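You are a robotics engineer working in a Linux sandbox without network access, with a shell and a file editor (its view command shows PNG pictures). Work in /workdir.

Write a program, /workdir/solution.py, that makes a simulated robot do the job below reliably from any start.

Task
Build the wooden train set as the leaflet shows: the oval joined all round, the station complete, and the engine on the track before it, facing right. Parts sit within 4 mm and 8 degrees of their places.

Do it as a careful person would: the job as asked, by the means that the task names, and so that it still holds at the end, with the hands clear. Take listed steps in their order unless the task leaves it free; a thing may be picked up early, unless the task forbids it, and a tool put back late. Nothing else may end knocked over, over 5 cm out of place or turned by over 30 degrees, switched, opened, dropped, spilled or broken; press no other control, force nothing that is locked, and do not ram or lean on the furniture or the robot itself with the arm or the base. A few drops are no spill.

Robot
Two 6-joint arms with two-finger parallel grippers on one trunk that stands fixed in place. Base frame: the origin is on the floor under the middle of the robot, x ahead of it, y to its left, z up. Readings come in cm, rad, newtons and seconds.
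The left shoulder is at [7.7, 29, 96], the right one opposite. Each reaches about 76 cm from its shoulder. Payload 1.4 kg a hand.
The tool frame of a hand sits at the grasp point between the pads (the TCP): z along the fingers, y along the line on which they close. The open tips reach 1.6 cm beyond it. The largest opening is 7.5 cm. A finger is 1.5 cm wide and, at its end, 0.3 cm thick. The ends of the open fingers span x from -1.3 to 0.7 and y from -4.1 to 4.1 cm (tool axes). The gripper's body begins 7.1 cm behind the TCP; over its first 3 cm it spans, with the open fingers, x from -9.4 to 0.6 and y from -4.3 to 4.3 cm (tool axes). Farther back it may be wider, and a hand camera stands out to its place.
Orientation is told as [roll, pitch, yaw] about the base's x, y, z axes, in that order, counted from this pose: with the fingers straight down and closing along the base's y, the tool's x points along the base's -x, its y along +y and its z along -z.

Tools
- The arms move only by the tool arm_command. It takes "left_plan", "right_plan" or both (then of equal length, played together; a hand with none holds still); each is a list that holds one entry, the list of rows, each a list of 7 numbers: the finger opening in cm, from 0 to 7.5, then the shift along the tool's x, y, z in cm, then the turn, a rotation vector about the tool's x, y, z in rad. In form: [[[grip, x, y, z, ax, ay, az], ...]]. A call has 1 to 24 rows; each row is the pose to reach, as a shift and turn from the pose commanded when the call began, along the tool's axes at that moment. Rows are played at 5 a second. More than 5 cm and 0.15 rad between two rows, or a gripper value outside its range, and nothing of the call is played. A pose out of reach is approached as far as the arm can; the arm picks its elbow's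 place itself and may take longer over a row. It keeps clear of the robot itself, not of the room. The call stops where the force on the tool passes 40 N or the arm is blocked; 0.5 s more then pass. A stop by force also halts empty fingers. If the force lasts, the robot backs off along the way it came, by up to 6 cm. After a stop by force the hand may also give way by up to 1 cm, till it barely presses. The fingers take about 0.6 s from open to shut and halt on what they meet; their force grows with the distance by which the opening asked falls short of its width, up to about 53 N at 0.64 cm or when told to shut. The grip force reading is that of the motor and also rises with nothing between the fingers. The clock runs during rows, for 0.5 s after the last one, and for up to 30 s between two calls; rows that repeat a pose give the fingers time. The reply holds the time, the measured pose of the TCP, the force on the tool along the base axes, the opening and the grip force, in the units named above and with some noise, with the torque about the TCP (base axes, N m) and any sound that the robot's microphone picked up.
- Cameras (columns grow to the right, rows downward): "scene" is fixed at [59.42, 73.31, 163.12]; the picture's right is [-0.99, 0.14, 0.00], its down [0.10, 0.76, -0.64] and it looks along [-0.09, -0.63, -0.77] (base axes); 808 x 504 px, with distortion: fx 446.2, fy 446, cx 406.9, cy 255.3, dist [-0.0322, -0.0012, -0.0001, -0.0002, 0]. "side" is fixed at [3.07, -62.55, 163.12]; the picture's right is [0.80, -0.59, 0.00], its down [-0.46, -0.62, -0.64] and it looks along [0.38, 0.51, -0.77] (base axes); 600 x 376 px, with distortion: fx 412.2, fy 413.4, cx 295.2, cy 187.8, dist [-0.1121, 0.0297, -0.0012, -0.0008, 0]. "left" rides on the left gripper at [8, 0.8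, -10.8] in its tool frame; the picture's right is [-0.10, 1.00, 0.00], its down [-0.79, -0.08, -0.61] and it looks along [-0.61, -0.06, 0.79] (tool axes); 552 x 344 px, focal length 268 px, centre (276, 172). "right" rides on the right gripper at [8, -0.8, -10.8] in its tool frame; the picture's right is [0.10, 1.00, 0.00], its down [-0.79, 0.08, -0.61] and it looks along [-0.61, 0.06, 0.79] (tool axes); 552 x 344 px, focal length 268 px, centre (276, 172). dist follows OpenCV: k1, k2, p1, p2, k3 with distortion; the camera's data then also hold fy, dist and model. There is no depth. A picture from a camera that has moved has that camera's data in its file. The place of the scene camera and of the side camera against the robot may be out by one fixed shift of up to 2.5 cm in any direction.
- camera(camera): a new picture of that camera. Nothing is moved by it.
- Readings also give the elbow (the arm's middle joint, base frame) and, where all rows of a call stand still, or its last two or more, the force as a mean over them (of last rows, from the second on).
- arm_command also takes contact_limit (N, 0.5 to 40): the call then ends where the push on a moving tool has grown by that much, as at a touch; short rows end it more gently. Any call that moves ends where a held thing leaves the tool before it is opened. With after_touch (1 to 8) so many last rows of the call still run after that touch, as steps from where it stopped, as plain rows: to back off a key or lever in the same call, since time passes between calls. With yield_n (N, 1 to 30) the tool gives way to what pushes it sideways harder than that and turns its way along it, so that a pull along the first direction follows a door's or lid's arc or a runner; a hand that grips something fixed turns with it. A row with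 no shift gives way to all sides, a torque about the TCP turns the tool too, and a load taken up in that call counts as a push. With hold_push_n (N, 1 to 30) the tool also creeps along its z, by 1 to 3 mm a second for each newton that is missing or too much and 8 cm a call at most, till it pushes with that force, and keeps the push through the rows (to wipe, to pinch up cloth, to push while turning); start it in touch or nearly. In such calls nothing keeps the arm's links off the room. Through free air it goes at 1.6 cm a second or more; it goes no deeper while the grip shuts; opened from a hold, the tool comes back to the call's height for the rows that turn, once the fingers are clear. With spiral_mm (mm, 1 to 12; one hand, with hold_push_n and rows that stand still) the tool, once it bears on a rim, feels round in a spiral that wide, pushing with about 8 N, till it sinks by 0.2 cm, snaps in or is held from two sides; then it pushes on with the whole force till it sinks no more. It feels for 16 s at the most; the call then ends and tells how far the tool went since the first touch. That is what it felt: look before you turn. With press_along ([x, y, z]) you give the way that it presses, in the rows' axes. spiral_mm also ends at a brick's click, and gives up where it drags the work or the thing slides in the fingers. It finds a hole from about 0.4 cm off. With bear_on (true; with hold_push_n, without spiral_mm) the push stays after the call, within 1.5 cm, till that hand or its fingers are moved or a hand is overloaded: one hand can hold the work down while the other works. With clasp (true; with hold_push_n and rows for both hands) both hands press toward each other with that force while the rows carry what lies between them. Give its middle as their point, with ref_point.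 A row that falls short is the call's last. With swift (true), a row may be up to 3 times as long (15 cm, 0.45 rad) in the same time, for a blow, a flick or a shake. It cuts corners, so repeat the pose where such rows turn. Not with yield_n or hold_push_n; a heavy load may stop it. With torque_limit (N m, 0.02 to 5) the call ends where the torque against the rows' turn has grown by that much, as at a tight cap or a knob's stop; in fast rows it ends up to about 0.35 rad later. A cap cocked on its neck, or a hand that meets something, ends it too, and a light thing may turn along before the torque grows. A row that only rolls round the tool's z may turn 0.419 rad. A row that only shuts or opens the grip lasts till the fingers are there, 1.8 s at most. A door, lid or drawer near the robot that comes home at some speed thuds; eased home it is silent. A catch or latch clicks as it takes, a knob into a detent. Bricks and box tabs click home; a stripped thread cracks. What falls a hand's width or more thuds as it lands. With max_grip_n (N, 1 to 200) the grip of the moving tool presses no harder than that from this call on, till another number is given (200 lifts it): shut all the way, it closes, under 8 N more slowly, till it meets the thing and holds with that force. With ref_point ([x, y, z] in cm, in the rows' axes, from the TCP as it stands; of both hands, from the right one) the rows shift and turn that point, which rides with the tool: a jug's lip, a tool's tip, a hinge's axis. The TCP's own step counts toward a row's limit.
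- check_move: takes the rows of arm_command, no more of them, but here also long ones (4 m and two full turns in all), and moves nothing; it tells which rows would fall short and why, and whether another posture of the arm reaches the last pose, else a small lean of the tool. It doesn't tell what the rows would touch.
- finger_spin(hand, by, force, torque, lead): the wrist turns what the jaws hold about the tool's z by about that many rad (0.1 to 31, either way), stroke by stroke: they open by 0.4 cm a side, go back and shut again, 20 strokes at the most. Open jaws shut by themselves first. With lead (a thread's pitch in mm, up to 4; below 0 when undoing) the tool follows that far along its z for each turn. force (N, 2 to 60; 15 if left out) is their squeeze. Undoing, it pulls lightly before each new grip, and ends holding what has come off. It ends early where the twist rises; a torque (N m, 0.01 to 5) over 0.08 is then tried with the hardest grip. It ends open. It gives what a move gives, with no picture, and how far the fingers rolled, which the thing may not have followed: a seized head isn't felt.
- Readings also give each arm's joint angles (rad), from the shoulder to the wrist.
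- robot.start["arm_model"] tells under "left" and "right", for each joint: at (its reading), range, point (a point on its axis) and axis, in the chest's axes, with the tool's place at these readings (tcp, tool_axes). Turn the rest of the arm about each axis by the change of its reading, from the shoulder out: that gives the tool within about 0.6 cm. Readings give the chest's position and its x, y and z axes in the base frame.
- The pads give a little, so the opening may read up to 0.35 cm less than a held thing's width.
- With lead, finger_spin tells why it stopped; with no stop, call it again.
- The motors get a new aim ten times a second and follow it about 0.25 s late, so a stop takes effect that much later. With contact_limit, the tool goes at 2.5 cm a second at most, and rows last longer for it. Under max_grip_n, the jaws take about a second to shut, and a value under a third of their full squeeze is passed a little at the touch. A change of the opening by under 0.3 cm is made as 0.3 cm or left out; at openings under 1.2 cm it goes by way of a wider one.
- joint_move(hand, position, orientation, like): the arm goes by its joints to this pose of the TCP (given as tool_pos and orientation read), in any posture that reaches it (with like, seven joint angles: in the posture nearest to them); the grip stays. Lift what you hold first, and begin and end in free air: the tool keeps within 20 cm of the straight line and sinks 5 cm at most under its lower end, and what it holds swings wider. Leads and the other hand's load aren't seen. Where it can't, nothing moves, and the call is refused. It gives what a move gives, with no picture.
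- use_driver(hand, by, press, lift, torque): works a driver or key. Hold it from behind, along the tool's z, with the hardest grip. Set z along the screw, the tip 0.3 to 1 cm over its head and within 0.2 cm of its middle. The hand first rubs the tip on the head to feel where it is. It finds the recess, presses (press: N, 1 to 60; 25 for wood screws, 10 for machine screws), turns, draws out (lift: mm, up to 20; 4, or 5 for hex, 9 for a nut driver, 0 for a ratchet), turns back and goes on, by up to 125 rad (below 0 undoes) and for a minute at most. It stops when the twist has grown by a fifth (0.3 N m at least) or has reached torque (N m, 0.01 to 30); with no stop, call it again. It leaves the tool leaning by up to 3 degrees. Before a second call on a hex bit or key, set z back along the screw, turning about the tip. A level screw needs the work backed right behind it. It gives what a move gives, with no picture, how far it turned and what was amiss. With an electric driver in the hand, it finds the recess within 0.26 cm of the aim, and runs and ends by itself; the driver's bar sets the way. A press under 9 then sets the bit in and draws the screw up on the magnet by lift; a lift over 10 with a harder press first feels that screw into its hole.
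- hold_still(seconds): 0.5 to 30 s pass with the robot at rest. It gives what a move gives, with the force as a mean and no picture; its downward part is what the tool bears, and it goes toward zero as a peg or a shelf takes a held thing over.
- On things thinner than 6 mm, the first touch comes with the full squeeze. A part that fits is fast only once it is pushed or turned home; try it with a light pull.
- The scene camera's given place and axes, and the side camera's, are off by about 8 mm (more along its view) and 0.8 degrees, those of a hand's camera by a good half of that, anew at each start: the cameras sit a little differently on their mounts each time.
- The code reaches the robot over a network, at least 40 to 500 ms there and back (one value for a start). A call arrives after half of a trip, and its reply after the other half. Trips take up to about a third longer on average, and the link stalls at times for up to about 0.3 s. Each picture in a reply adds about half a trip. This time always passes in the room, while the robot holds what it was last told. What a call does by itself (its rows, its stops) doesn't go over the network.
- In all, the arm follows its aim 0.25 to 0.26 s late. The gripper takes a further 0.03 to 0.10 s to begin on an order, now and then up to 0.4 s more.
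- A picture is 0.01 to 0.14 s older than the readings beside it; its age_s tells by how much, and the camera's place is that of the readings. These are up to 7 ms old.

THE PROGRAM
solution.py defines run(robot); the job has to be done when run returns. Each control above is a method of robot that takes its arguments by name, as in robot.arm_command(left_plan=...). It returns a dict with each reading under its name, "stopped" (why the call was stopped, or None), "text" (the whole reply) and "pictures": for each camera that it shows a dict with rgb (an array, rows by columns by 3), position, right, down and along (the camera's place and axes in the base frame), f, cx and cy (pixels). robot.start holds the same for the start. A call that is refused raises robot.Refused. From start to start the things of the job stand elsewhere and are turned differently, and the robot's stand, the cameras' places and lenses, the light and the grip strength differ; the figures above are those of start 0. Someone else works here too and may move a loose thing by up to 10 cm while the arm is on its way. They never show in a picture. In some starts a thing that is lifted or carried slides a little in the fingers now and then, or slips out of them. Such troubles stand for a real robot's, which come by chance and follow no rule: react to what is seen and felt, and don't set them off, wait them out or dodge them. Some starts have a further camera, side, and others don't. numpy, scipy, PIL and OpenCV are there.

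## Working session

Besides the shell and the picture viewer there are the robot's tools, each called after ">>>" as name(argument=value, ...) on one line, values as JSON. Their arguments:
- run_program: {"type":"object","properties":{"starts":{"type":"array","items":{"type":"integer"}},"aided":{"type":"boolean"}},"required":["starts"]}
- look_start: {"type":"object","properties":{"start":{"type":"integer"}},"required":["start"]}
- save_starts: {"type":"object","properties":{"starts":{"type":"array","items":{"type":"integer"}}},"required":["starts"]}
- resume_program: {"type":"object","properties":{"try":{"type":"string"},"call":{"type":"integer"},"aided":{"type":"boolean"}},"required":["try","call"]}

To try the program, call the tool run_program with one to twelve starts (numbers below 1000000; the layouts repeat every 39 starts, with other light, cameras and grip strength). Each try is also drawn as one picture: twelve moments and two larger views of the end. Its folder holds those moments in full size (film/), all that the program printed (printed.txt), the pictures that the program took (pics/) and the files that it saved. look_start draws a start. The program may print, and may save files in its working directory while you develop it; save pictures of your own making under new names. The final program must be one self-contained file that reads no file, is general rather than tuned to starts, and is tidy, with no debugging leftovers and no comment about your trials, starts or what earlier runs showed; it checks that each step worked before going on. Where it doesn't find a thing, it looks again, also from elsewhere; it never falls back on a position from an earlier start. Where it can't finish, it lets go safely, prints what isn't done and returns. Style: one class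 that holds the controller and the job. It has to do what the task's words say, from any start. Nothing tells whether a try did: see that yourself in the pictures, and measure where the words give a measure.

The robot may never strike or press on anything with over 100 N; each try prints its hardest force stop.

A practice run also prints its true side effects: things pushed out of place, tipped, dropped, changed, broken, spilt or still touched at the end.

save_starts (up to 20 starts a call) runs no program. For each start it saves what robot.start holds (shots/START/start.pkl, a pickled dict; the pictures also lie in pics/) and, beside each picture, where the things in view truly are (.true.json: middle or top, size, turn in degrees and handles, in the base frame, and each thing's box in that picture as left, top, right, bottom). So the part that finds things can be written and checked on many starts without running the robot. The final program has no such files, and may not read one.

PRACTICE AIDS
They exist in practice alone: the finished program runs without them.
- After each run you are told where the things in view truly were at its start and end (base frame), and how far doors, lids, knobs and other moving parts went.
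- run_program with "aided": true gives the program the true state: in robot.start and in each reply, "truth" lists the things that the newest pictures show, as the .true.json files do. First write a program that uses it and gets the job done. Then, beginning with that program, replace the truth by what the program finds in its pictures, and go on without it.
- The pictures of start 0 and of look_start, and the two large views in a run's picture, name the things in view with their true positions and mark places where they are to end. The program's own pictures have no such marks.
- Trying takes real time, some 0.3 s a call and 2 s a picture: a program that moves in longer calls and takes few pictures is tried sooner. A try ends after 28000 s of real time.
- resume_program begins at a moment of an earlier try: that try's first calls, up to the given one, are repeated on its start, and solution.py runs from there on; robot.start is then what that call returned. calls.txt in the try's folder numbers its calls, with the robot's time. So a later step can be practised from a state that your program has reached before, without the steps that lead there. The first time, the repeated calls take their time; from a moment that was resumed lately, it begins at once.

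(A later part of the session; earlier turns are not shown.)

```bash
            pulls = shift(-FETCH * np.cos(azimuth + slant), -FETCH * np.sin(azimuth + slant))
            costs = 2.5 * tilt + abs(slant)
            for motion in (np.eye(4), pulls):
                costs = self.tool_costs(arm, shift(z=-0.6) @ motion @ tools, 0.0, obstacles, costs)
            for chart, price in obstacles:
                costs += np.where(clearance(chart, pulls @ part.pose, part.shape.sole) < -0.1, price, 0)
            if costs.min() < best.cost:
                best = Record(cost=costs.min(), arm=arm, pull=pulls[costs.argmin()],
                              touch=inverse(part.pose) @ tools[costs.argmin()])
        self.say("fetch", part.pose[:2, 3], best.cost)  # dev
        if best.cost == np.inf:
            raise RuntimeError(f"the {part.kind} is out of reach")
        arm, planned = best.arm, part.pose.copy()
        poses = np.array([shift(*share * best.pull[:3, 3]) @ part.pose for share in (0, 0.5, 1)])
        blocker = self.blocker(part, poses @ best.touch, 0.0) or next(
            (other for other in self.squatters(part.shape, poses[1:], 0.5) if other is not part), None)
        if blocker:
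            return self.put_aside(blocker, 1)
        arm.opening = 0.0
        for height, move in ((SAFE_LEVEL - TRACK_TOP, self.travel), (1.2, self.glide)):
            move(arm, shift(z=height) @ part.pose @ best.touch)
            self.look(arm)
            self.confirm(part, planned)
        pressed = shift(z=-0.8) @ part.pose @ best.touch
        for tool in (pressed, best.pull @ pressed, shift(z=SAFE_LEVEL) @ best.pull @ pressed):
            self.glide(arm, tool, 0.3)
        self.forget(part)
        return self.inspect(poses[-1, :3, 3])

    # ---------------------------------------------------------------------------------- the steps

    def choose_site(self):
        """Picks the place for the station, facing the robot, at which the oval is easiest to lay."""
        walls = [(widen(self.walls, 1.5), np.inf)]
        others = self.standing([part for part in self.parts.values() if part.kind != "station"])
        sites = [self.edge @ flat(max(4.0, 24 - self.edge[0, 3]) + x, y, -PI / 2)
                 for x in (0, 2) for y in range(-6, 7, 2)]
        costs = np.zeros(len(sites))
        for step in OVAL:
            shape, poses = step.shape, np.array(sites) @ step.pose
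            easiest = np.min([self.grip_costs(arm, shape, shape.grips, poses, walls, shape.grip_costs)
                              for arm in self.arms], (0, 2))
            taken = clearance(widen(others, 1.5), poses, shape.sole) < 0
            costs += np.minimum(easiest, 20) + 0.3 * taken
        self.site = sites[costs.argmin()]
        self.take_stock()

    def take_stock(self):
        """Finds the part that sits in the seat of each step. Once the station stands on its site,
        the site goes with it."""
        for step in STEPS:
            goals, before = [self.site @ step.pose], self.occupants[step.index - 1]
            if step.track and before:
                goals.append(joined(step.kind, before.kind, before.pose))
            reach, twist = (3.5, 0.15) if not step.index else (1.2, 0.2) if step.track else (0.6, 0.7)
            self.occupants[step.index] = None
            for part, goal in product(self.parts.values(), goals):
                if part.kind == step.kind and not self.holder(part):
                    off = misfit(part.shape, part.pose, goal)
                    if (off.side < reach and off.yaw < twist and off.tilt < 0.12
                            and off.height < max(0.18, 0.3 * step.entry)):
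                        self.occupants[step.index] = part
            if self.occupants[0]:
                self.site = self.occupants[0].pose

    def loose(self):
        seated = {part.slot for part in self.occupants if part}
        return [part for part in self.parts.values() if part.slot not in seated]

    def seat(self, step):
        """Where the part of a step goes in, by what is known now of the parts that it joins."""
        pose = self.site @ step.pose
        if step.track:
            before, after = (self.occupants[(step.index + way) % len(OVAL)] for way in (-1, 1))
            pose = joined(step.kind, before.kind, before.pose) if before else pose
            if after:
                ends = np.array([(pose @ joint_centre(step.kind, sign))[:3, 3] for sign in (-1, 1)])
                socket = after.pose @ joint_centre(after.kind, -1) @ shift(-JOINT_SLACK)
                pose = laid_on(ends, np.array([ends[0], socket[:3, 3]])) @ pose
        elif step.kind == "roof":
            posts = [self.occupants[other.index] for other in STEPS if other.kind == "post"]
            if all(posts):
                tops = np.array([carry(post.pose, [[0, 0, 6.0]])[0] for post in posts])
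                pose = laid_on(carry(self.site, np.c_[POST_HOLES, [0, 0]]), tops) @ pose
        return pose

    def put_aside(self, part, depth=0):
        """Takes a loose part out of the way, after whatever is in its own way."""
        goals = np.vstack([alike(step.shape, self.site @ step.pose) for step in STEPS
                           if step.kind == part.kind and not self.occupants[step.index]]
                          or [[self.site]])
        plan = self.plan_stopover(part, goals, self.obstacles(part), part.kind != "station")
        self.say("aside", part.kind, part.pose[:2, 3], plan.cost)  # dev
        if plan.cost == np.inf or depth > 2:
            raise RuntimeError(f"the {part.kind} cannot be put aside")
        blocker = None if plan.arm.held else self.plan_blocker(plan)
        if blocker:
            self.put_aside(blocker, depth + 1)
        else:
            self.set_down(plan)

    def choose_plan(self, step, parts):
        """The easiest way for one of some parts into a seat: direct, or by way of a stopover."""
        goals, obstacles = alike(step.shape, self.seat(step)), map(self.obstacles, parts)
        choices = list(zip(parts, obstacles))
        plan = min((self.plan(part, goals, around) for part, around in choices),
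                   key=lambda plan: plan.cost)
        plan.direct = True
        for part, around in choices if plan.cost > 3.0 else ():
            detour = self.plan_stopover(part, goals, around, False)
            if detour.cost + 0.5 * plan.direct < plan.cost:
                plan, detour.direct = detour, False
        return plan

    def work_on(self, step):
        """Does a step, or the next thing that is needed for it."""
        held = [arm.held for arm in self.arms if arm.held]
        if held and held[0].kind != step.kind:
            return self.put_aside(held[0])
        parts = held or [part for part in self.loose() if part.kind == step.kind]
        if not parts:
            self.search()
            if step.kind in self.missing():
                raise RuntimeError(f"the {step.kind} is not to be found")
            return None
        if step.kind == "signal" and not held:
            self.find_front(parts[0])
        squatters = self.squatters(step.shape, [self.seat(step)], 1.75 if step.index < 10 else 0)
        squatters.sort(key=lambda part: part.kind == step.kind)
        if squatters and (held or len(squatters) > 1 or squatters[0].kind != step.kind):
            return self.put_aside((held + squatters)[0])
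        plan = self.choose_plan(step, squatters or parts)
        self.say("step", step.index, step.kind, plan.part.pose[:2, 3], plan.cost, plan.direct)  # dev
        if plan.cost == np.inf and step.track and not held:
            return self.fetch(plan.part)
        if plan.cost == np.inf:
            raise RuntimeError(f"the {step.kind} is out of reach")
        arm, blocker = plan.arm, self.plan_blocker(plan)
        if blocker:
            return self.put_aside(arm.held or blocker)
        if not plan.direct or not step.index:
            return self.set_down(plan)
        self.take(plan)
        self.travel(arm, self.holding_at(arm, shift(z=step.entry + 2.2) @ plan.goal))
        self.sight(arm, plan.part, True)
        if self.occupants[step.index] or self.squatters(step.shape, [self.seat(step)], 0):
            raise RuntimeError(f"the seat of the {step.kind} is taken")
        self.insert(arm, step)
        if step.track:
            self.settle(arm, step)
        self.release(arm, step.pose[2, 3])
        self.note("after", arm, plan.part, nearest_alike(step.shape, self.site @ step.pose, plan.part.pose))  # dev
        return None

    def stray(self):
        """The step whose piece of track has strayed farthest from its place, if it is too far."""
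        worst, chosen = STRAY, None
        for step, part in zip(OVAL[1:], self.occupants[1:]):
            if part and self.tallies["touch", step.index] < 2:
                off = misfit(part.shape, part.pose, self.site @ step.pose)
                way = off.side + 0.05 if step is OVAL[-2] and not self.occupants[9] else off.middle
                if way > worst:
                    worst, chosen = way, step
        return chosen

    def touch_up(self, step):
        """Grips a piece of track where it lies and shifts it back to its place."""
        part = self.occupants[step.index]
        self.tallies["touch", step.index] += 1
        plan = self.plan(part, part.pose[None], self.obstacles(part))
        self.say("touch up", step.index, plan.cost)  # dev
        if plan.cost < BLOCKED:
            self.pick(plan.arm, part, plan.grip)
            self.sight(plan.arm, part)
            self.settle(plan.arm, step)
            self.release(plan.arm, 0.0)

    def doubtful(self, step):
        """A point that needs a closer look before work goes on: the seat of a step that was done
        before, or a loose part that does not seem to stand on the table."""
        if self.tallies["done", step.index] and self.tallies["doubt", step.index] < 2:
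            self.tallies["doubt", step.index] += 1
            return (self.site @ step.pose)[:3, 3]
        for part in self.loose():
            if not part.resting and part.doubts < 2:
                part.doubts += 1
                return part.pose[:3, 3]
        return None

    def review(self):
        """Looks over the whole oval, from both ends and from the front."""
        for x in (-12, 12):
            self.inspect(carry(self.site, [(x, 10, 0)])[0])
        signal = next((part for part in self.occupants if part and part.kind == "signal"), None)
        if signal:
            self.inspect(carry(signal.pose, [RED_LAMP])[0], -1.6 * self.site[:3, 1])

    def advance(self):
        """Does the next thing that is needed. Tells whether all is done and checked."""
        self.take_stock()
        step = next((step for step in STEPS if not self.occupants[step.index]), None)
        free = not any(arm.held for arm in self.arms)
        stage = step.index if step else len(STEPS)
        for index in range(stage):
            self.tallies["done", index], self.tallies["doubt", index] = 1, 0
        point = self.doubtful(step) if step and free else None
        if point is not None:
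            self.say("doubt", step.index, point)  # dev
            self.inspect(point)
        elif free and stage in (len(OVAL), len(STEPS)) and not self.tallies["review", stage]:
            self.tallies["review", stage] = 1
            self.review()
            self.report()  # dev
        elif free and stage >= len(OVAL) - 1 and self.stray():
            self.tallies["review", len(STEPS)] = 0
            self.touch_up(self.stray())
        elif step:
            self.tallies["review", len(STEPS)] = 0
            self.work_on(step)
        elif not free:
            self.put_aside(next(arm.held for arm in self.arms if arm.held))
        else:
            return True
        return False

    def recover(self):
        """Brings both arms into a known state after something went wrong."""
        for arm in self.arms:
            if not arm.held and arm.opening == 0 and arm.width > 0.5:
                self.grip(arm, min(arm.width + 1.1, FULL_OPENING))
            tips = carry(self.tool(arm), [[0, 0, TIP]])[0, 2]
            if tips > 15 and not arm.held:
                continue
            place = arm.held and arm.held.pose[:3, 3] * [1, 1, 0]
            self.glide(arm, shift(z=2.0 if arm.held else max(2, 10 - tips)) @ self.tool(arm))
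            self.jump(arm, arm.joints)
            if arm.held and arm.width < arm.held.shape.width - 0.9:
                self.say("lost", arm.held.kind, place)  # dev
                self.forget(arm.held)
                arm.held = None
                self.inspect(place)
            else:
                self.look(arm)

    def build(self):
        self.survey()
        self.chart_table()
        self.search()
        self.choose_site()
        self.carry_on()

    def carry_on(self):
        troubles = 0
        for _ in range(70):
            self.save()  # dev
            seated = sum(map(bool, self.occupants))
            try:
                if troubles > 3 or self.advance():
                    break
                troubles *= sum(map(bool, self.occupants)) <= seated
            except RuntimeError as trouble:
                print("Trying again:", trouble)
                troubles += 1
                self.recover()
        for arm in self.arms:
            if arm.held:
                self.put_aside(arm.held)
            self.park(arm)
E
python3 - <<'E'
from ed import F
f=F('50')
f.rep("HOVER, SAFE_LEVEL, FINGER_GAP, BLOCKED = 3.0, 8.5, 1.4, 8.0","HOVER, SAFE_LEVEL, FINGER_GAP, FETCH, STRAY, BLOCKED = 3.0, 8.5, 1.4, 8.0, 0.24, 8.0")
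f.rep("""        others = [other for other in self.parts.values() if other is not part]
        if self.standing(others)[""","""        if self.standing(self.others(part))[""")
s=open('dev/log.py').read()
s=s.replace("def look(s,arm):","def look(s,arm,widely=True):").replace("v=super().look(arm)","v=super().look(arm,widely)").replace("covariance=s.covariance,","covariance=s.covariance,")
s=s.replace("p=s.occupant(st)","p=s.occupants[st.index]").replace("s.frame()@","s.site@").replace("m.side*10","m.middle*10")
s=s.replace("p.__dict__.setdefault('doubts',0)","p.__dict__.setdefault('doubts',0);p.__dict__.setdefault('missed',-1)")
s=s.replace("""    def note(s,tag,arm,part,goal):
        g=twist_to(part.pose,goal)
        print(f'  [{s.robot.n}] {tag} {part.kind} d={(g[3:]*10).round(1)}mm rot={np.degrees(g[:3]).round(1)} q={part.quality:.2f} lead={((arm.aim-arm.joints)*1000).round()}')
    def say(s,*a): print(f'[{s.robot.n} t={s.robot.t:.0f}]',*a)
""","""    def note(s,tag,arm,part,goal):
        g=twist_to(part.pose,goal)
        print(f'  [{s.robot.n}] {tag} {part.kind} {arm.name[0]} d={(g[3:]*10).round(1)} rot={np.degrees(g[:3]).round(1)} q={part.quality:.2f} w={arm.width}')
    def say(s,*a): print(f'[{s.robot.n} t={s.robot.t:.0f}]',*[round(x,2) if isinstance(x,float) else x for x in a])
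""")
open('dev/log.py','w').write(s)
open('dev/main.py','w').write('''def run(robot):
    import contextlib
    b=Dev(Rec(robot));cv2.setNumThreads(1)
    with open('log.txt','w',buffering=1) as f, contextlib.redirect_stdout(f):
        try:
            if robot.start['time_s']>0: b.load(open('/workdir/resume.txt').read().strip());b.carry_on()
            else: b.build()
        except Exception: traceback.print_exc(file=sys.stdout)
        b.save()
        if b.site is not None: b.report()
    L=open('log.txt').read().splitlines()
    print(sum('Trying' in l for l in L),'retries;',L[-2][:100] if 'Error' in L[-2] else '',L[-1][:330])
''')
E
python3 build.py rec log main; python3 t12.py;  echo /workdir/runs/020_start9/S0439.pkl > resume.txt
```

```text
0 ['tree n=0 (80,45) r=76 off=-72']
4 ['curve n=1 (63,39) r=58 off=78']
6 ['curve n=0 (72,39) r=66 off=-61']
13 ['curve n=0 (77,-12) r=73 off=-68']
20 ['curve n=1 (61,41) r=56 off=-84']
22 ['curve n=0 (66,-13) r=63 off=71']
26 ['curve n=0 (66,23) r=61 off=-88']
27 ['curve n=0 (64,48) r=61 off=79']
33 ['curve n=0 (64,38) r=58 off=-89']
station [1.3  1.27 1.24 1.3  1.27 1.24]
curve [0.2  0.17 0.14 0.22 0.11 0.08 0.06]
straight [0.2  0.17 0.14 0.22 0.11 0.08 0.06]
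engine [2.9  2.87 2.84 2.92 2.81 2.78 2.76]
roof [0.2  0.17 0.14 0.22 0.11 0.08 0.06]
signal [4.8  4.77 4.74 4.82 4.71 4.68 4.66]
post [4.   3.97 3.94 4.02 3.91 3.88 3.86]
tree [2.2  2.17 2.14 2.22 2.11 2.08 2.06]
```

```bash
cd /workdir && ls && wc -l src/* dev/* && cat src/10_head* src/20_arm*
```

```text
D.npy
__pycache__
an1.py
an10.py
an2.py
an3.py
an4.py
an5.py
an6.py
an7.py
an8.py
an9.py
build.py
col.py
core.py
dev
dims.py
dv.py
ed.py
fing.pkl
kin.py
kin2.py
lc.py
lv.py
mont.py
obs.pkl
obs.py
pics
rect.py
replay.py
resume.txt
runs
shape.py
shots
side.py
solution.py
src
src_v1
start0
t1.py
t10.py
t11.py
t12.py
t13.py
t14.py
t15.py
t16.py
t17.py
t18.py
t19.py
t2.py
t20.py
t3.py
t4.py
t5.py
t6.py
t7.py
t8.py
t9.py
tr.py
v
   90 src/10_head.py
   88 src/20_arm.py
  219 src/30_models.py
  309 src/40_vision.py
   66 src/45_leaflet.py
  416 src/50_class.py
  617 src/60_work.py
   16 dev/e1.py
   17 dev/e2.py
   34 dev/log.py
   12 dev/main.py
   13 dev/rec.py
    4 dev/survey.py
 1901 total
"""Builds the wooden train set as its leaflet shows it.

The hand cameras fit models of the parts to the edges in their pictures. One Kalman filter holds
the places of all parts together with the errors of both arms and camera mounts, so every picture
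also calibrates the robot. Each part is steered into its seat by sight and checked afterwards.

Lengths are in cm, angles in rad. The world frame is the base frame with z = 0 on the table top.
Poses are 4 x 4 matrices. A twist is a turn about the origin of a pose and a shift, in world axes.
"""
from collections import Counter
from itertools import product
from types import SimpleNamespace as Record

import cv2
import numpy as np
from scipy.linalg import block_diag
from scipy.spatial import ConvexHull
from scipy.spatial.transform import Rotation

PI = np.pi


# ------------------------------------------------------------------------------------------ poses

def turn(axis, angle):
    """The pose that is turned about axis 0, 1 or 2; an array of angles gives an array of poses."""
    angle = np.asarray(angle, float)
    i, j = (axis + 1) % 3, (axis + 2) % 3
    pose = np.tile(np.eye(4), angle.shape + (1, 1))
    pose[..., i, i] = pose[..., j, j] = np.cos(angle)
    pose[..., j, i] = np.sin(angle)
    pose[..., i, j] = -np.sin(angle)
    return pose


def shift(x=0.0, y=0.0, z=0.0):
    vector = np.stack(np.broadcast_arrays(x, y, z), -1)
    pose = np.tile(np.eye(4), vector.shape[:-1] + (1, 1))
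    pose[..., :3, 3] = vector
    return pose


def flat(x, y, yaw):
    return shift(x, y) @ turn(2, yaw)


def yaw_of(pose):
    return np.arctan2(pose[..., 1, 0], pose[..., 0, 0])


def wrap(angle, period=2 * PI):
    return (angle + period / 2) % period - period / 2


def inverse(pose):
    return np.linalg.inv(pose)


def carry(pose, points):
    """Points given in the frame of a pose (or of each of many poses), in the frame outside."""
    return np.asarray(points) @ np.swapaxes(pose[..., :3, :3], -1, -2) + pose[..., None, :3, 3]


def nudge(pose, twist):
    moved = pose.copy()
    moved[:3, :3] = Rotation.from_rotvec(twist[:3]).as_matrix() @ pose[:3, :3]
    moved[:3, 3] += twist[3:]
    return moved


def twist_to(goal, pose):
    spin = Rotation.from_matrix(goal[:3, :3] @ pose[:3, :3].T).as_rotvec()
    return np.r_[spin, goal[:3, 3] - pose[:3, 3]]


def twists_about(axes, pivots, origin):
    """The twists at an origin (as columns) of unit turns about axes through pivots."""
    return np.vstack([axes.T, np.cross(axes, origin - pivots).T])


def frame_twists(pose, origin):
    """The twists at an origin of unit turns about and shifts along the axes of a pose."""
    axes = pose[:3, :3]
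    return np.hstack([twists_about(axes.T, pose[:3, 3], origin), np.vstack([0 * axes, axes])])


def variances(*sigmas):
    return np.diag(np.hstack(sigmas) ** 2)


# ------------------------------------------------------------------------------------------- arms

TABLE_HEIGHT = 74.0
SIDES = {"left": 1, "right": -1}
DOWN = np.diag([-1.0, 1.0, -1.0, 1.0])
SHOULDER = np.array([6.0, 30.0, 96.0 - TABLE_HEIGHT])
SHOULDER_OFFSET, UPPER_ARM, FOREARM, WRIST = 2.0, 26.4, (24.5, 6.0), 7.4
HAND = (4.4, 16.63)
JOINT_LOW = np.array([-2.4, -1.45, 0.42, -1.48, 0.15, -2.0])
JOINT_HIGH = np.array([2.4, 1.95, 2.98, 1.48, 2.99, 2.0])
LINK_MASSES = np.array([1.5, 1.0, 0.45, 0.9])
DEAD_BAND = np.array([0.0027, 0.007, 0.0035, 0.0025, 0.0023, 0.0038])
JOINT_PLAY = np.array([0.0022, 0.0008, 0.0008, 0.0008, 0.0015, 0.0015])
OFFSET_DRIFT, BENT_ELBOW = 0.0006, 0.95
TIP, FULL_OPENING = 1.6, 7.5
SHELF = (12.5, 19.0)

# An arm's errors: offsets, sag per unit of load and present play of its joints; twists of its base
# and of its camera's mount.
OFFSETS, SAG, PLAY, BASE, MOUNT = (slice(6 * i, 6 * i + 6) for i in range(5))
ERROR_MEAN = np.r_[np.zeros(7), 0.0005, 0.0005, 0.01, 0.016, np.zeros(19)]
ERROR_SIGMA = np.r_[[0.025] * 6, 1e-6, 0.001, 0.0015, 0.006, 0.008, 1e-6, JOINT_PLAY,
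                    0.012, 0.012, 0.005, 0.3, 0.3, 0.6, [0.007] * 3, 0.5, 0.5, 0.9]


def links(side, joints):
    """The frames after each joint and that of the tool, for one set of joint angles or many."""
    q = np.moveaxis(np.asarray(joints, float), -1, 0)
    frames = [shift(*SHOULDER * [1, side, 1]) @ turn(2, -side * q[0])]
    for step in (shift(SHOULDER_OFFSET) @ turn(1, q[1]),
                 shift(z=UPPER_ARM) @ turn(1, q[2] - PI / 2),
                 shift(FOREARM[0], 0, FOREARM[1]) @ turn(1, q[3] - PI / 2),
                 shift(z=-WRIST) @ turn(0, side * (q[4] - PI / 2)),
                 turn(2, side * q[5]),
                 shift(-HAND[0], 0, -HAND[1]) @ DOWN):
        frames.append(frames[-1] @ step)
    return frames


def joint_axes(side, frames):
    """The axis of each joint and a point on it."""
    columns, signs = (2, 1, 1, 1, 0, 2), (-side, 1, 1, 1, side, side)
    axes = [sign * frame[:3, column] for frame, column, sign in zip(frames, columns, signs)]
    return np.array(axes), np.array([frame[:3, 3] for frame in frames[:6]])


def joint_loads(side, joints):
    """The torque of the arm's weight on each joint, in N m."""
    frames = links(side, joints)
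    axes, pivots = joint_axes(side, frames)
    centres = np.array([pivots[1:3].mean(0), pivots[2:4].mean(0), pivots[4],
                        pivots[4] + 8 * frames[6][:3, 2]])
    weights = np.outer(LINK_MASSES, [0, 0, -0.0981])
    beyond = [np.array([1, 2, 3, 5]) >= joint for joint in range(6)]
    return np.array([np.cross(centres[borne] - pivot, weights[borne]).sum(0) @ axis
                     for axis, pivot, borne in zip(axes, pivots, beyond)])


def solve_joints(side, tool):
    """The joint angles, elbow up, for a pose of the tool or many. Out of reach, the arm stretches
    toward it, with the elbow just beyond its limit."""
    wrist = carry(tool, [[-HAND[0], 0, -HAND[1]]])[..., 0, :] - SHOULDER * [1, side, 1]
    azimuth = np.arctan2(wrist[..., 1], wrist[..., 0])
    local = turn(2, -azimuth) @ tool @ DOWN
    pitch = np.arctan2(local[..., 0, 2], local[..., 2, 2])
    lean = -np.arcsin(np.clip(local[..., 1, 2], -1, 1))
    roll = np.arctan2(local[..., 1, 0], local[..., 1, 1])
    out = np.hypot(wrist[..., 0], wrist[..., 1]) - SHOULDER_OFFSET + WRIST * np.sin(pitch)
    up = wrist[..., 2] + WRIST * np.cos(pitch)
    forearm = np.hypot(*FOREARM)
    cosine = (out ** 2 + up ** 2 - UPPER_ARM ** 2 - forearm ** 2) / (2 * UPPER_ARM * forearm)
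    bend = np.arccos(np.clip(cosine, -1, 0.985))
    shoulder = np.arctan2(out, up) - np.arctan2(forearm * np.sin(bend),
                                                UPPER_ARM + forearm * np.cos(bend))
    elbow = bend + np.arctan2(FOREARM[1], FOREARM[0])
    return np.stack([-side * azimuth, shoulder, elbow, wrap(pitch - shoulder - elbow + PI),
                     PI / 2 + side * lean, side * roll], -1)


def tool_at(side, joints):
    return links(side, joints)[6]


def joint_room(joints):
    """How far the joints are from the nearest of their limits; negative beyond one."""
    return np.minimum(joints - JOINT_LOW, JOINT_HIGH - joints).min(-1)
```

```bash
cd /workdir && cat src/30_models* src/45_leaflet*
```

```text
# ------------------------------------------------------------------------------ shapes of the parts

WOOD, BLUE, RED, WHITE, YELLOW, BLACK, LEAF, BARK, CLOTH = range(9)
# For each paint: a mix of red, green and blue, and the least value that this has on the paint, in
# the open and in the shadow of a hand.
PAINT_MIX = np.array([[1, 0, 0], [0, 0, 1], [1, -1, 0], [0.5, -0.85, 0.5], [1, 0, -1],
                      [-0.2, -0.7, -0.1], [-1.7, 1.3, 0], [1.2, -1.2, 0]], np.float32)
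PAINT_LEAST = np.array([[95, 90, 15, 0, 40, -65, 10, -12], [43, 40, 2, -2, 12, -65, -12, -12]])
# Mixes for brightness and for the two ways in which a colour can differ from that of the cloth.
TONES = np.array([[0.25, 0.5, 0.25], [1.5, -1.17, 0], [0, -1.02, 1.5]], np.float32)
CLOTH_COLOUR = np.array([90, 115, 78], np.float32)
SIGHT, HAND_SHADOW = 58.0, 21.0

TRACK_TOP, TRACK_WIDTH, HALF_STRAIGHT, RADIUS, HALF_BEND = 1.2, 4.0, 7.2, 10.0, PI / 8
JOINT_CENTRE, PEG, NECK, SOCKET, SLOT, END_GAP = 1.15, 0.577, 0.32, 0.7, 0.42, 0.02
RAILS = ((-2.0, 1), (-1.6, -1), (-1.0, 1), (1.0, -1), (1.6, 1), (2.0, -1))
PLATFORM_TOP, PLATFORM, LEDGE = 1.8, (9.2, 2.6, 11.6), 6.5
HOLE, HOLE_DEPTH, GROOVE, ROOF_SOCKET = 0.8, 1.3, 0.3, 0.8
POST_HOLES, TREE_HOLES, SIGNAL_HOLE = ((-3, 6), (3, 6)), ((-7.5, 10), (7.5, 10)), (7.5, 4)
RED_LAMP = np.array([0, -0.75, 6.15])
TILTS, ROUND = np.radians([0, 10, 20, -15, 32, 44, 50, 56, 62, -32, -46]), 12


def solid(paint, points):
    """A convex body: its corners and the planes that bound it."""
    hull = ConvexHull(points)
    return Record(paint=paint, points=hull.points[hull.vertices],
                  planes=np.unique(hull.equations.round(5), axis=0))


def block(paint, xs, ys, zs, bevel=0.0):
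    corners = np.array(list(product(xs, ys, zs)), float)
    inward = bevel * np.sign(corners.mean(0) - corners)
    return solid(paint, np.vstack([corners + inward * (1 - axis) for axis in np.eye(3)]))


def lathe(paint, profile, pose=np.eye(4)):
    """A body of revolution about the z axis of a pose, from pairs of radius and height."""
    angles = np.arange(20) * PI / 10
    return solid(paint, carry(pose, [(1.008 * radius * np.cos(a), 1.008 * radius * np.sin(a), z)
                                     for radius, z in profile for a in angles]))


def line(start, end):
    """Samples of an edge that has the face on its left: x, y and the outward normal."""
    start, span = np.array(start, float), np.subtract(end, start)
    length = np.linalg.norm(span)
    count = max(1, round(length / 0.22) - 1)
    points = start + np.outer(np.arange(1, count + 1) / (count + 1), span)
    return np.c_[points, np.tile([span[1] / length, -span[0] / length], (count, 1))]


def arc(centre, radius, first, last):
    angles = np.linspace(first, last, round(abs(last - first) * radius / 0.22) + 1)[1:-1]
    radial = np.c_[np.cos(angles), np.sin(angles)]
    return np.c_[centre + radius * radial, np.sign(last - first) * radial]


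def lay(samples, pose, height, paint, worth=1):
    """Edge samples in the plane z = height of a pose: point and outward normal, both in space,
    the paint of their face, and their worth in telling whether a model fits."""
    return np.c_[carry(pose, np.c_[samples[:, :2], np.full(len(samples), height)]),
                 samples[:, 2:] @ pose[:3, :2].T, np.tile([paint, worth], (len(samples), 1))]


def along_track(kind, distance):
    """The pose on the centre line of a piece of track at a distance from its middle."""
    if kind == "curve":
        return shift(y=RADIUS) @ turn(2, distance / RADIUS) @ shift(y=-RADIUS)
    return shift(distance)


def track_end(kind, sign):
    """The peg end (sign 1) or the socket end (sign -1) of a piece of track."""
    return along_track(kind, sign * (RADIUS * HALF_BEND if kind == "curve" else HALF_STRAIGHT))


def track_edges(kind):
    if kind == "curve":
        rails = [arc((0, RADIUS), RADIUS - y, -PI / 2 - way * HALF_BEND, -PI / 2 + way * HALF_BEND)
                 for y, way in RAILS]
    else:
        rails = [line((-way * HALF_STRAIGHT, y), (way * HALF_STRAIGHT, y)) for y, way in RAILS]
    edges = [lay(np.vstack(rails), np.eye(4), TRACK_TOP, WOOD)]
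    for sign, radius, half in ((1, PEG, NECK), (-1, SOCKET, SLOT)):
        spans = ((-2, -1.6), (-1, -half), (half, 1), (1.6, 2))
        faces = [line(*[(-sign * END_GAP, y) for y in span[::sign]]) for span in spans]
        sides = [line(*[(x, side * half) for x in (0, 0.6)[::-side * sign]]) for side in (-1, 1)]
        head = arc((JOINT_CENTRE, 0), radius, -2.5 * sign, 2.5 * sign)
        edges += [lay(np.vstack(faces + sides), track_end(kind, sign), TRACK_TOP, WOOD),
                  lay(head, track_end(kind, sign), TRACK_TOP, WOOD, len(edges[0]) / 40)]
    return np.vstack(edges)


def track_solids(kind):
    count = 3 if kind == "curve" else 1
    half = RADIUS * HALF_BEND if kind == "curve" else HALF_STRAIGHT
    section = list(product([0], (-2, 2), (0, TRACK_TOP)))
    cuts = carry(along_track(kind, np.linspace(-half, half, 2 * count + 1)), section)
    peg = carry(track_end(kind, 1), [(x, side * y, z) for x, y in ((0, NECK), (1.2, PEG), (1.7, 0.2))
                                     for side in (-1, 1) for z in (0, TRACK_TOP)])
    bodies = [cuts[2 * i:2 * i + 3].reshape(-1, 3) for i in range(count)]
    return [solid(WOOD, points) for points in bodies + [peg]]


def platform_edges():
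    half, front, back = PLATFORM
    corners = [(LEDGE, 2), (LEDGE, front), (half, front), (half, back), (-half, back),
               (-half, front), (-LEDGE, front), (-LEDGE, 2)]
    rims = [arc(hole, HOLE, 2 * PI, 0) for hole in POST_HOLES + TREE_HOLES + (SIGNAL_HOLE,)]
    sides = [line(*pair) for pair in zip(corners, corners[1:])]
    return lay(np.vstack(rims + sides), np.eye(4), PLATFORM_TOP, BLUE)


def dowel(paint, height):
    return lathe(paint, ((0.65, 0), (0.75, 0.1), (0.75, height - 0.1), (0.65, height)))


def engine_solids():
    wheels = [lathe(BLACK, ((1.0, -0.2), (1.0, 0.2)), shift(x, y, 1.0) @ turn(0, PI / 2))
              for x, y in product((-2.1, 2.1), (-1.3, 1.3))]
    boiler = ((1.0, -0.65), (1.15, -0.5), (1.15, 3.25), (1.0, 3.4))
    return wheels + [block(BLACK, (-3.6, 3.6), (-0.9, 0.9), (0.6, 2.1), 0.1),
                     block(RED, (-3.62, -0.87), (-1.4, 1.4), (2.1, 4.7), 0.19),
                     lathe(RED, boiler, shift(z=3.0) @ turn(1, PI / 2)),
                     lathe(BLACK, ((0.49, 4.1), (0.49, 5.22), (0.41, 5.3)), shift(2.3))]


def grips(sites, sides, tilts=TILTS):
    """Poses of the tool in a part's frame, each with its cost. The fingertips stand at a site
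    (a pose and its cost), come from one of so many sides, and tilt about the closing line."""
    poses = [site @ turn(2, 2 * PI * side / sides) @ shift(0.3 * np.sin(tilt), 0, 0.45 * abs(np.sin(tilt)))
             @ turn(1, -tilt) @ DOWN @ shift(0.1, 0, -TIP)
             for (site, _), side, tilt in product(sites, range(sides), tilts)]
    costs = [cost + 2.5 * abs(tilt) for (_, cost), _, tilt in product(sites, range(sides), tilts)]
    return np.array(poses), np.array(costs)


def track_grips(kind, distances):
    return grips([(along_track(kind, distance) @ shift(z=0.2), 0.15 * abs(distance))
                  for distance in distances], 2, TILTS[:7])


def model(solids, key, grasps=(None, None), width=0.0, count=1, folds=1, edges=None):
    """A kind of part: its bodies, the paint to look for, the grips on it and its width there, how
    many the set has, in how many turns it looks the same, and the edges of its top faces if these
    are to be fitted instead of its outline."""
    points = np.vstack([body.points for body in solids])
    low, high = points.min(0), points.max(0)
    grid = [np.linspace(low[i], high[i], int((high - low)[i] / 1.3) + 2) for i in (0, 1)]
    return Record(solids=solids, key=key, grips=grasps[0], grip_costs=grasps[1], width=width,
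                  count=count, folds=folds, edges=edges, points=points, centre=(low + high) / 2,
                  sole=np.array(list(product(*grid, [0.0]))))


MODELS = {
    "station": model(
        track_solids("straight")
        + [block(BLUE, (-PLATFORM[0], PLATFORM[0]), PLATFORM[1:], (0, PLATFORM_TOP)),
           block(BLUE, (-LEDGE, LEDGE), (2, PLATFORM[1]), (0, PLATFORM_TOP))],
        BLUE, grips([(shift(0, 6, PLATFORM_TOP - 0.5) @ turn(2, PI / 2), 0)], 2, TILTS[:3]), 4.5,
        edges=np.vstack([track_edges("straight"), platform_edges()])),
    "curve": model(track_solids("curve"), WOOD, track_grips("curve", range(-2, 3)), 4.0, count=8,
                   edges=track_edges("curve")),
    "straight": model(track_solids("straight"), WOOD, track_grips("straight", range(-4, 5, 2)), 4.0,
                      edges=track_edges("straight")),
    "engine": model(engine_solids(), RED, grips([(shift(-2.2, 0, 2.9), 0)], 2), 2.8),
    "roof": model([solid(RED, [(x, side * y, z) for x, side in product((-4.8, 4.8), (-1, 1))
                               for y, z in ((2.1, 0), (2.1, 1.2), (0, 2.6))])],
                  RED, track_grips("roof", (-2, 0, 2)), 4.2, folds=2),
    "signal": model([dowel(YELLOW, 4.1), block(BLACK, (-0.75, 0.75), (-0.75, 0.75), (4, 7), 0.13)],
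                    YELLOW, grips([(shift(z=4.8), 0)], 4), 1.5),
    "post": model([dowel(WHITE, 6.0)], WHITE, grips([(shift(z=4.0), 0)], ROUND), 1.5, count=2,
                  folds=ROUND),
    "tree": model([dowel(BARK, 2.7),
                   lathe(LEAF, ((1.38, 2.6), (1.57, 2.83), (1.49, 4.08), (0.29, 6.6)))],
                  LEAF, grips([(shift(z=2.2), 0)], ROUND), 3.15, count=2, folds=ROUND),
}


# ------------------------------------------------------------------------------- shape of the hand

# Sections of a finger from its tip up: z in the tool's frame, x of its back edge, and how far its
# inner and outer faces lie beyond half the opening. All have the same front edge.
FINGER = np.array([(1.5, -0.46, 0, 0.27), (0.9, -1.07, 0, 0.46), (-0.9, -2.67, 0.06, 0.76),
                   (-2.6, -4.42, 0.22, 1.46), (-4.6, -6.2, 0.3, 2.31), (-5.6, -7.2, 0.3, 2.7)])
FINGER_FRONT, CAMERA = 0.52, (8.0, 0.0, -10.8)


def finger_corners(section, opening, side):
    z, back, inner, outer = section
    return [(x, side * (opening / 2 + y), z) for x, y in
            ((back, inner), (FINGER_FRONT, inner), (FINGER_FRONT, outer), (back, inner + 0.2))]


def finger_solids(opening):
    return [solid(BLACK, finger_corners(low, opening, side) + finger_corners(high, opening, side))
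            for side in (-1, 1) for low, high in zip(FINGER, FINGER[1:])]


def palm_solid(opening):
    half = max(4.3, opening / 2 + 2.8)
    return block(BLACK, (-9.4, 1.0), (-half, half), (-8.5, -6.2))


def hand_points(opening):
    """Points all over the lower side of a hand, its camera and its wrist."""
    heights = np.r_[np.arange(TIP, -1, -0.4), np.arange(-1.3, -5.6, -0.8)]
    sections = np.c_[heights, np.array([np.interp(-heights, -FINGER[:, 0], column)
                                        for column in FINGER.T[1:]]).T]
    corners = np.array([finger_corners(section, opening, side)
                        for section in sections for side in (-1, 1)])
    half = max(4.3, opening / 2 + 3.0)
    palm = [(x, y, min(-5.6, x + 2.0)) for x in np.linspace(-9.6, 1, 9)
            for y in np.linspace(-half, half, 10)]
    camera = CAMERA + np.array(list(product((-1.6, 0, 1.6), (-2.2, 0, 2.2), (-1.6, 1.6))))
    wrist = list(product((-10.5, 2), (-6, 6), (-13, -20, -28)))
    return np.vstack([corners[:, [0, 1, 2]].reshape(-1, 3), corners.mean(1), palm, camera, wrist])



# ------------------------------------------------------------------------------------ the leaflet

JOINT_SLACK, POST_TOP = 0.045, PLATFORM_TOP - HOLE_DEPTH + 6.0


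def joined(kind, previous, pose):
    """The pose of a piece of track that goes straight on from the peg of another."""
    return pose @ track_end(previous, 1) @ shift(JOINT_SLACK) @ inverse(track_end(kind, -1))


def leaflet():
    """The steps in their order. Each has a kind of part, its pose in the station's frame, and the
    height over that pose at which it enters its seat."""
    steps = [("station", np.eye(4), 0.0)]
    for kind in ["curve"] * 4 + ["straight"] + ["curve"] * 4:
        steps.append((kind, joined(kind, *steps[-1][:2]), TRACK_TOP))
    steps.append(("engine", shift(z=TRACK_TOP - GROOVE), GROOVE))
    holes = (SIGNAL_HOLE,) + TREE_HOLES + POST_HOLES
    for kind, hole in zip(("signal", "tree", "tree", "post", "post"), holes):
        steps.append((kind, shift(*hole, PLATFORM_TOP - HOLE_DEPTH), HOLE_DEPTH))
    steps.append(("roof", shift(0, POST_HOLES[0][1], POST_TOP - ROOF_SOCKET), ROOF_SOCKET))
    return [Record(index=index, kind=kind, shape=MODELS[kind], pose=pose, entry=entry,
                   track=kind in ("curve", "straight"))
            for index, (kind, pose, entry) in enumerate(steps)]


STEPS = leaflet()
OVAL = STEPS[:10]


def alike(shape, pose):
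    """The poses in which a part looks the same as in a given one."""
    return pose @ turn(2, 2 * PI * np.arange(shape.folds) / shape.folds)


def joint_centre(kind, sign):
    """The middle of the peg (sign 1) or the socket (sign -1) of a piece of track."""
    return track_end(kind, sign) @ shift(JOINT_CENTRE)


def laid_on(anchors, targets):
    """The motion on the table that lays two points as well as it can on two others."""
    (x, y), (u, v) = (points[1, :2] - points[0, :2] for points in (anchors, targets))
    return (flat(*targets.mean(0)[:2], np.arctan2(v, u) - np.arctan2(y, x))
            @ shift(*-anchors.mean(0)[:2]))


def nearest_alike(shape, goal, pose):
    """Of the poses that look like a goal, the one that is turned most like a pose."""
    if shape.folds == ROUND:
        return shift(*goal[:3, 3]) @ turn(2, yaw_of(pose))
    goals = alike(shape, goal)
    return goals[abs(wrap(yaw_of(goals) - yaw_of(pose))).argmin()]


def misfit(shape, pose, goal):
    """How far a part is from a goal: sideways, in height, in its turn and in its tilt."""
    goal = nearest_alike(shape, goal, pose)
    ends = np.outer((-1, 1), (0.3 * np.ptp(shape.points[:, 0]), 0, 0))
    gaps = carry(pose, ends) - carry(goal, ends)
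    return Record(side=np.linalg.norm(gaps[:, :2], axis=1).max(), height=gaps[:, 2].max(),
                  middle=np.linalg.norm(gaps[:, :2].mean(0)),
                  yaw=abs(wrap(yaw_of(pose) - yaw_of(goal))),
                  tilt=np.arccos(min(pose[2, 2], 1.0)))
```

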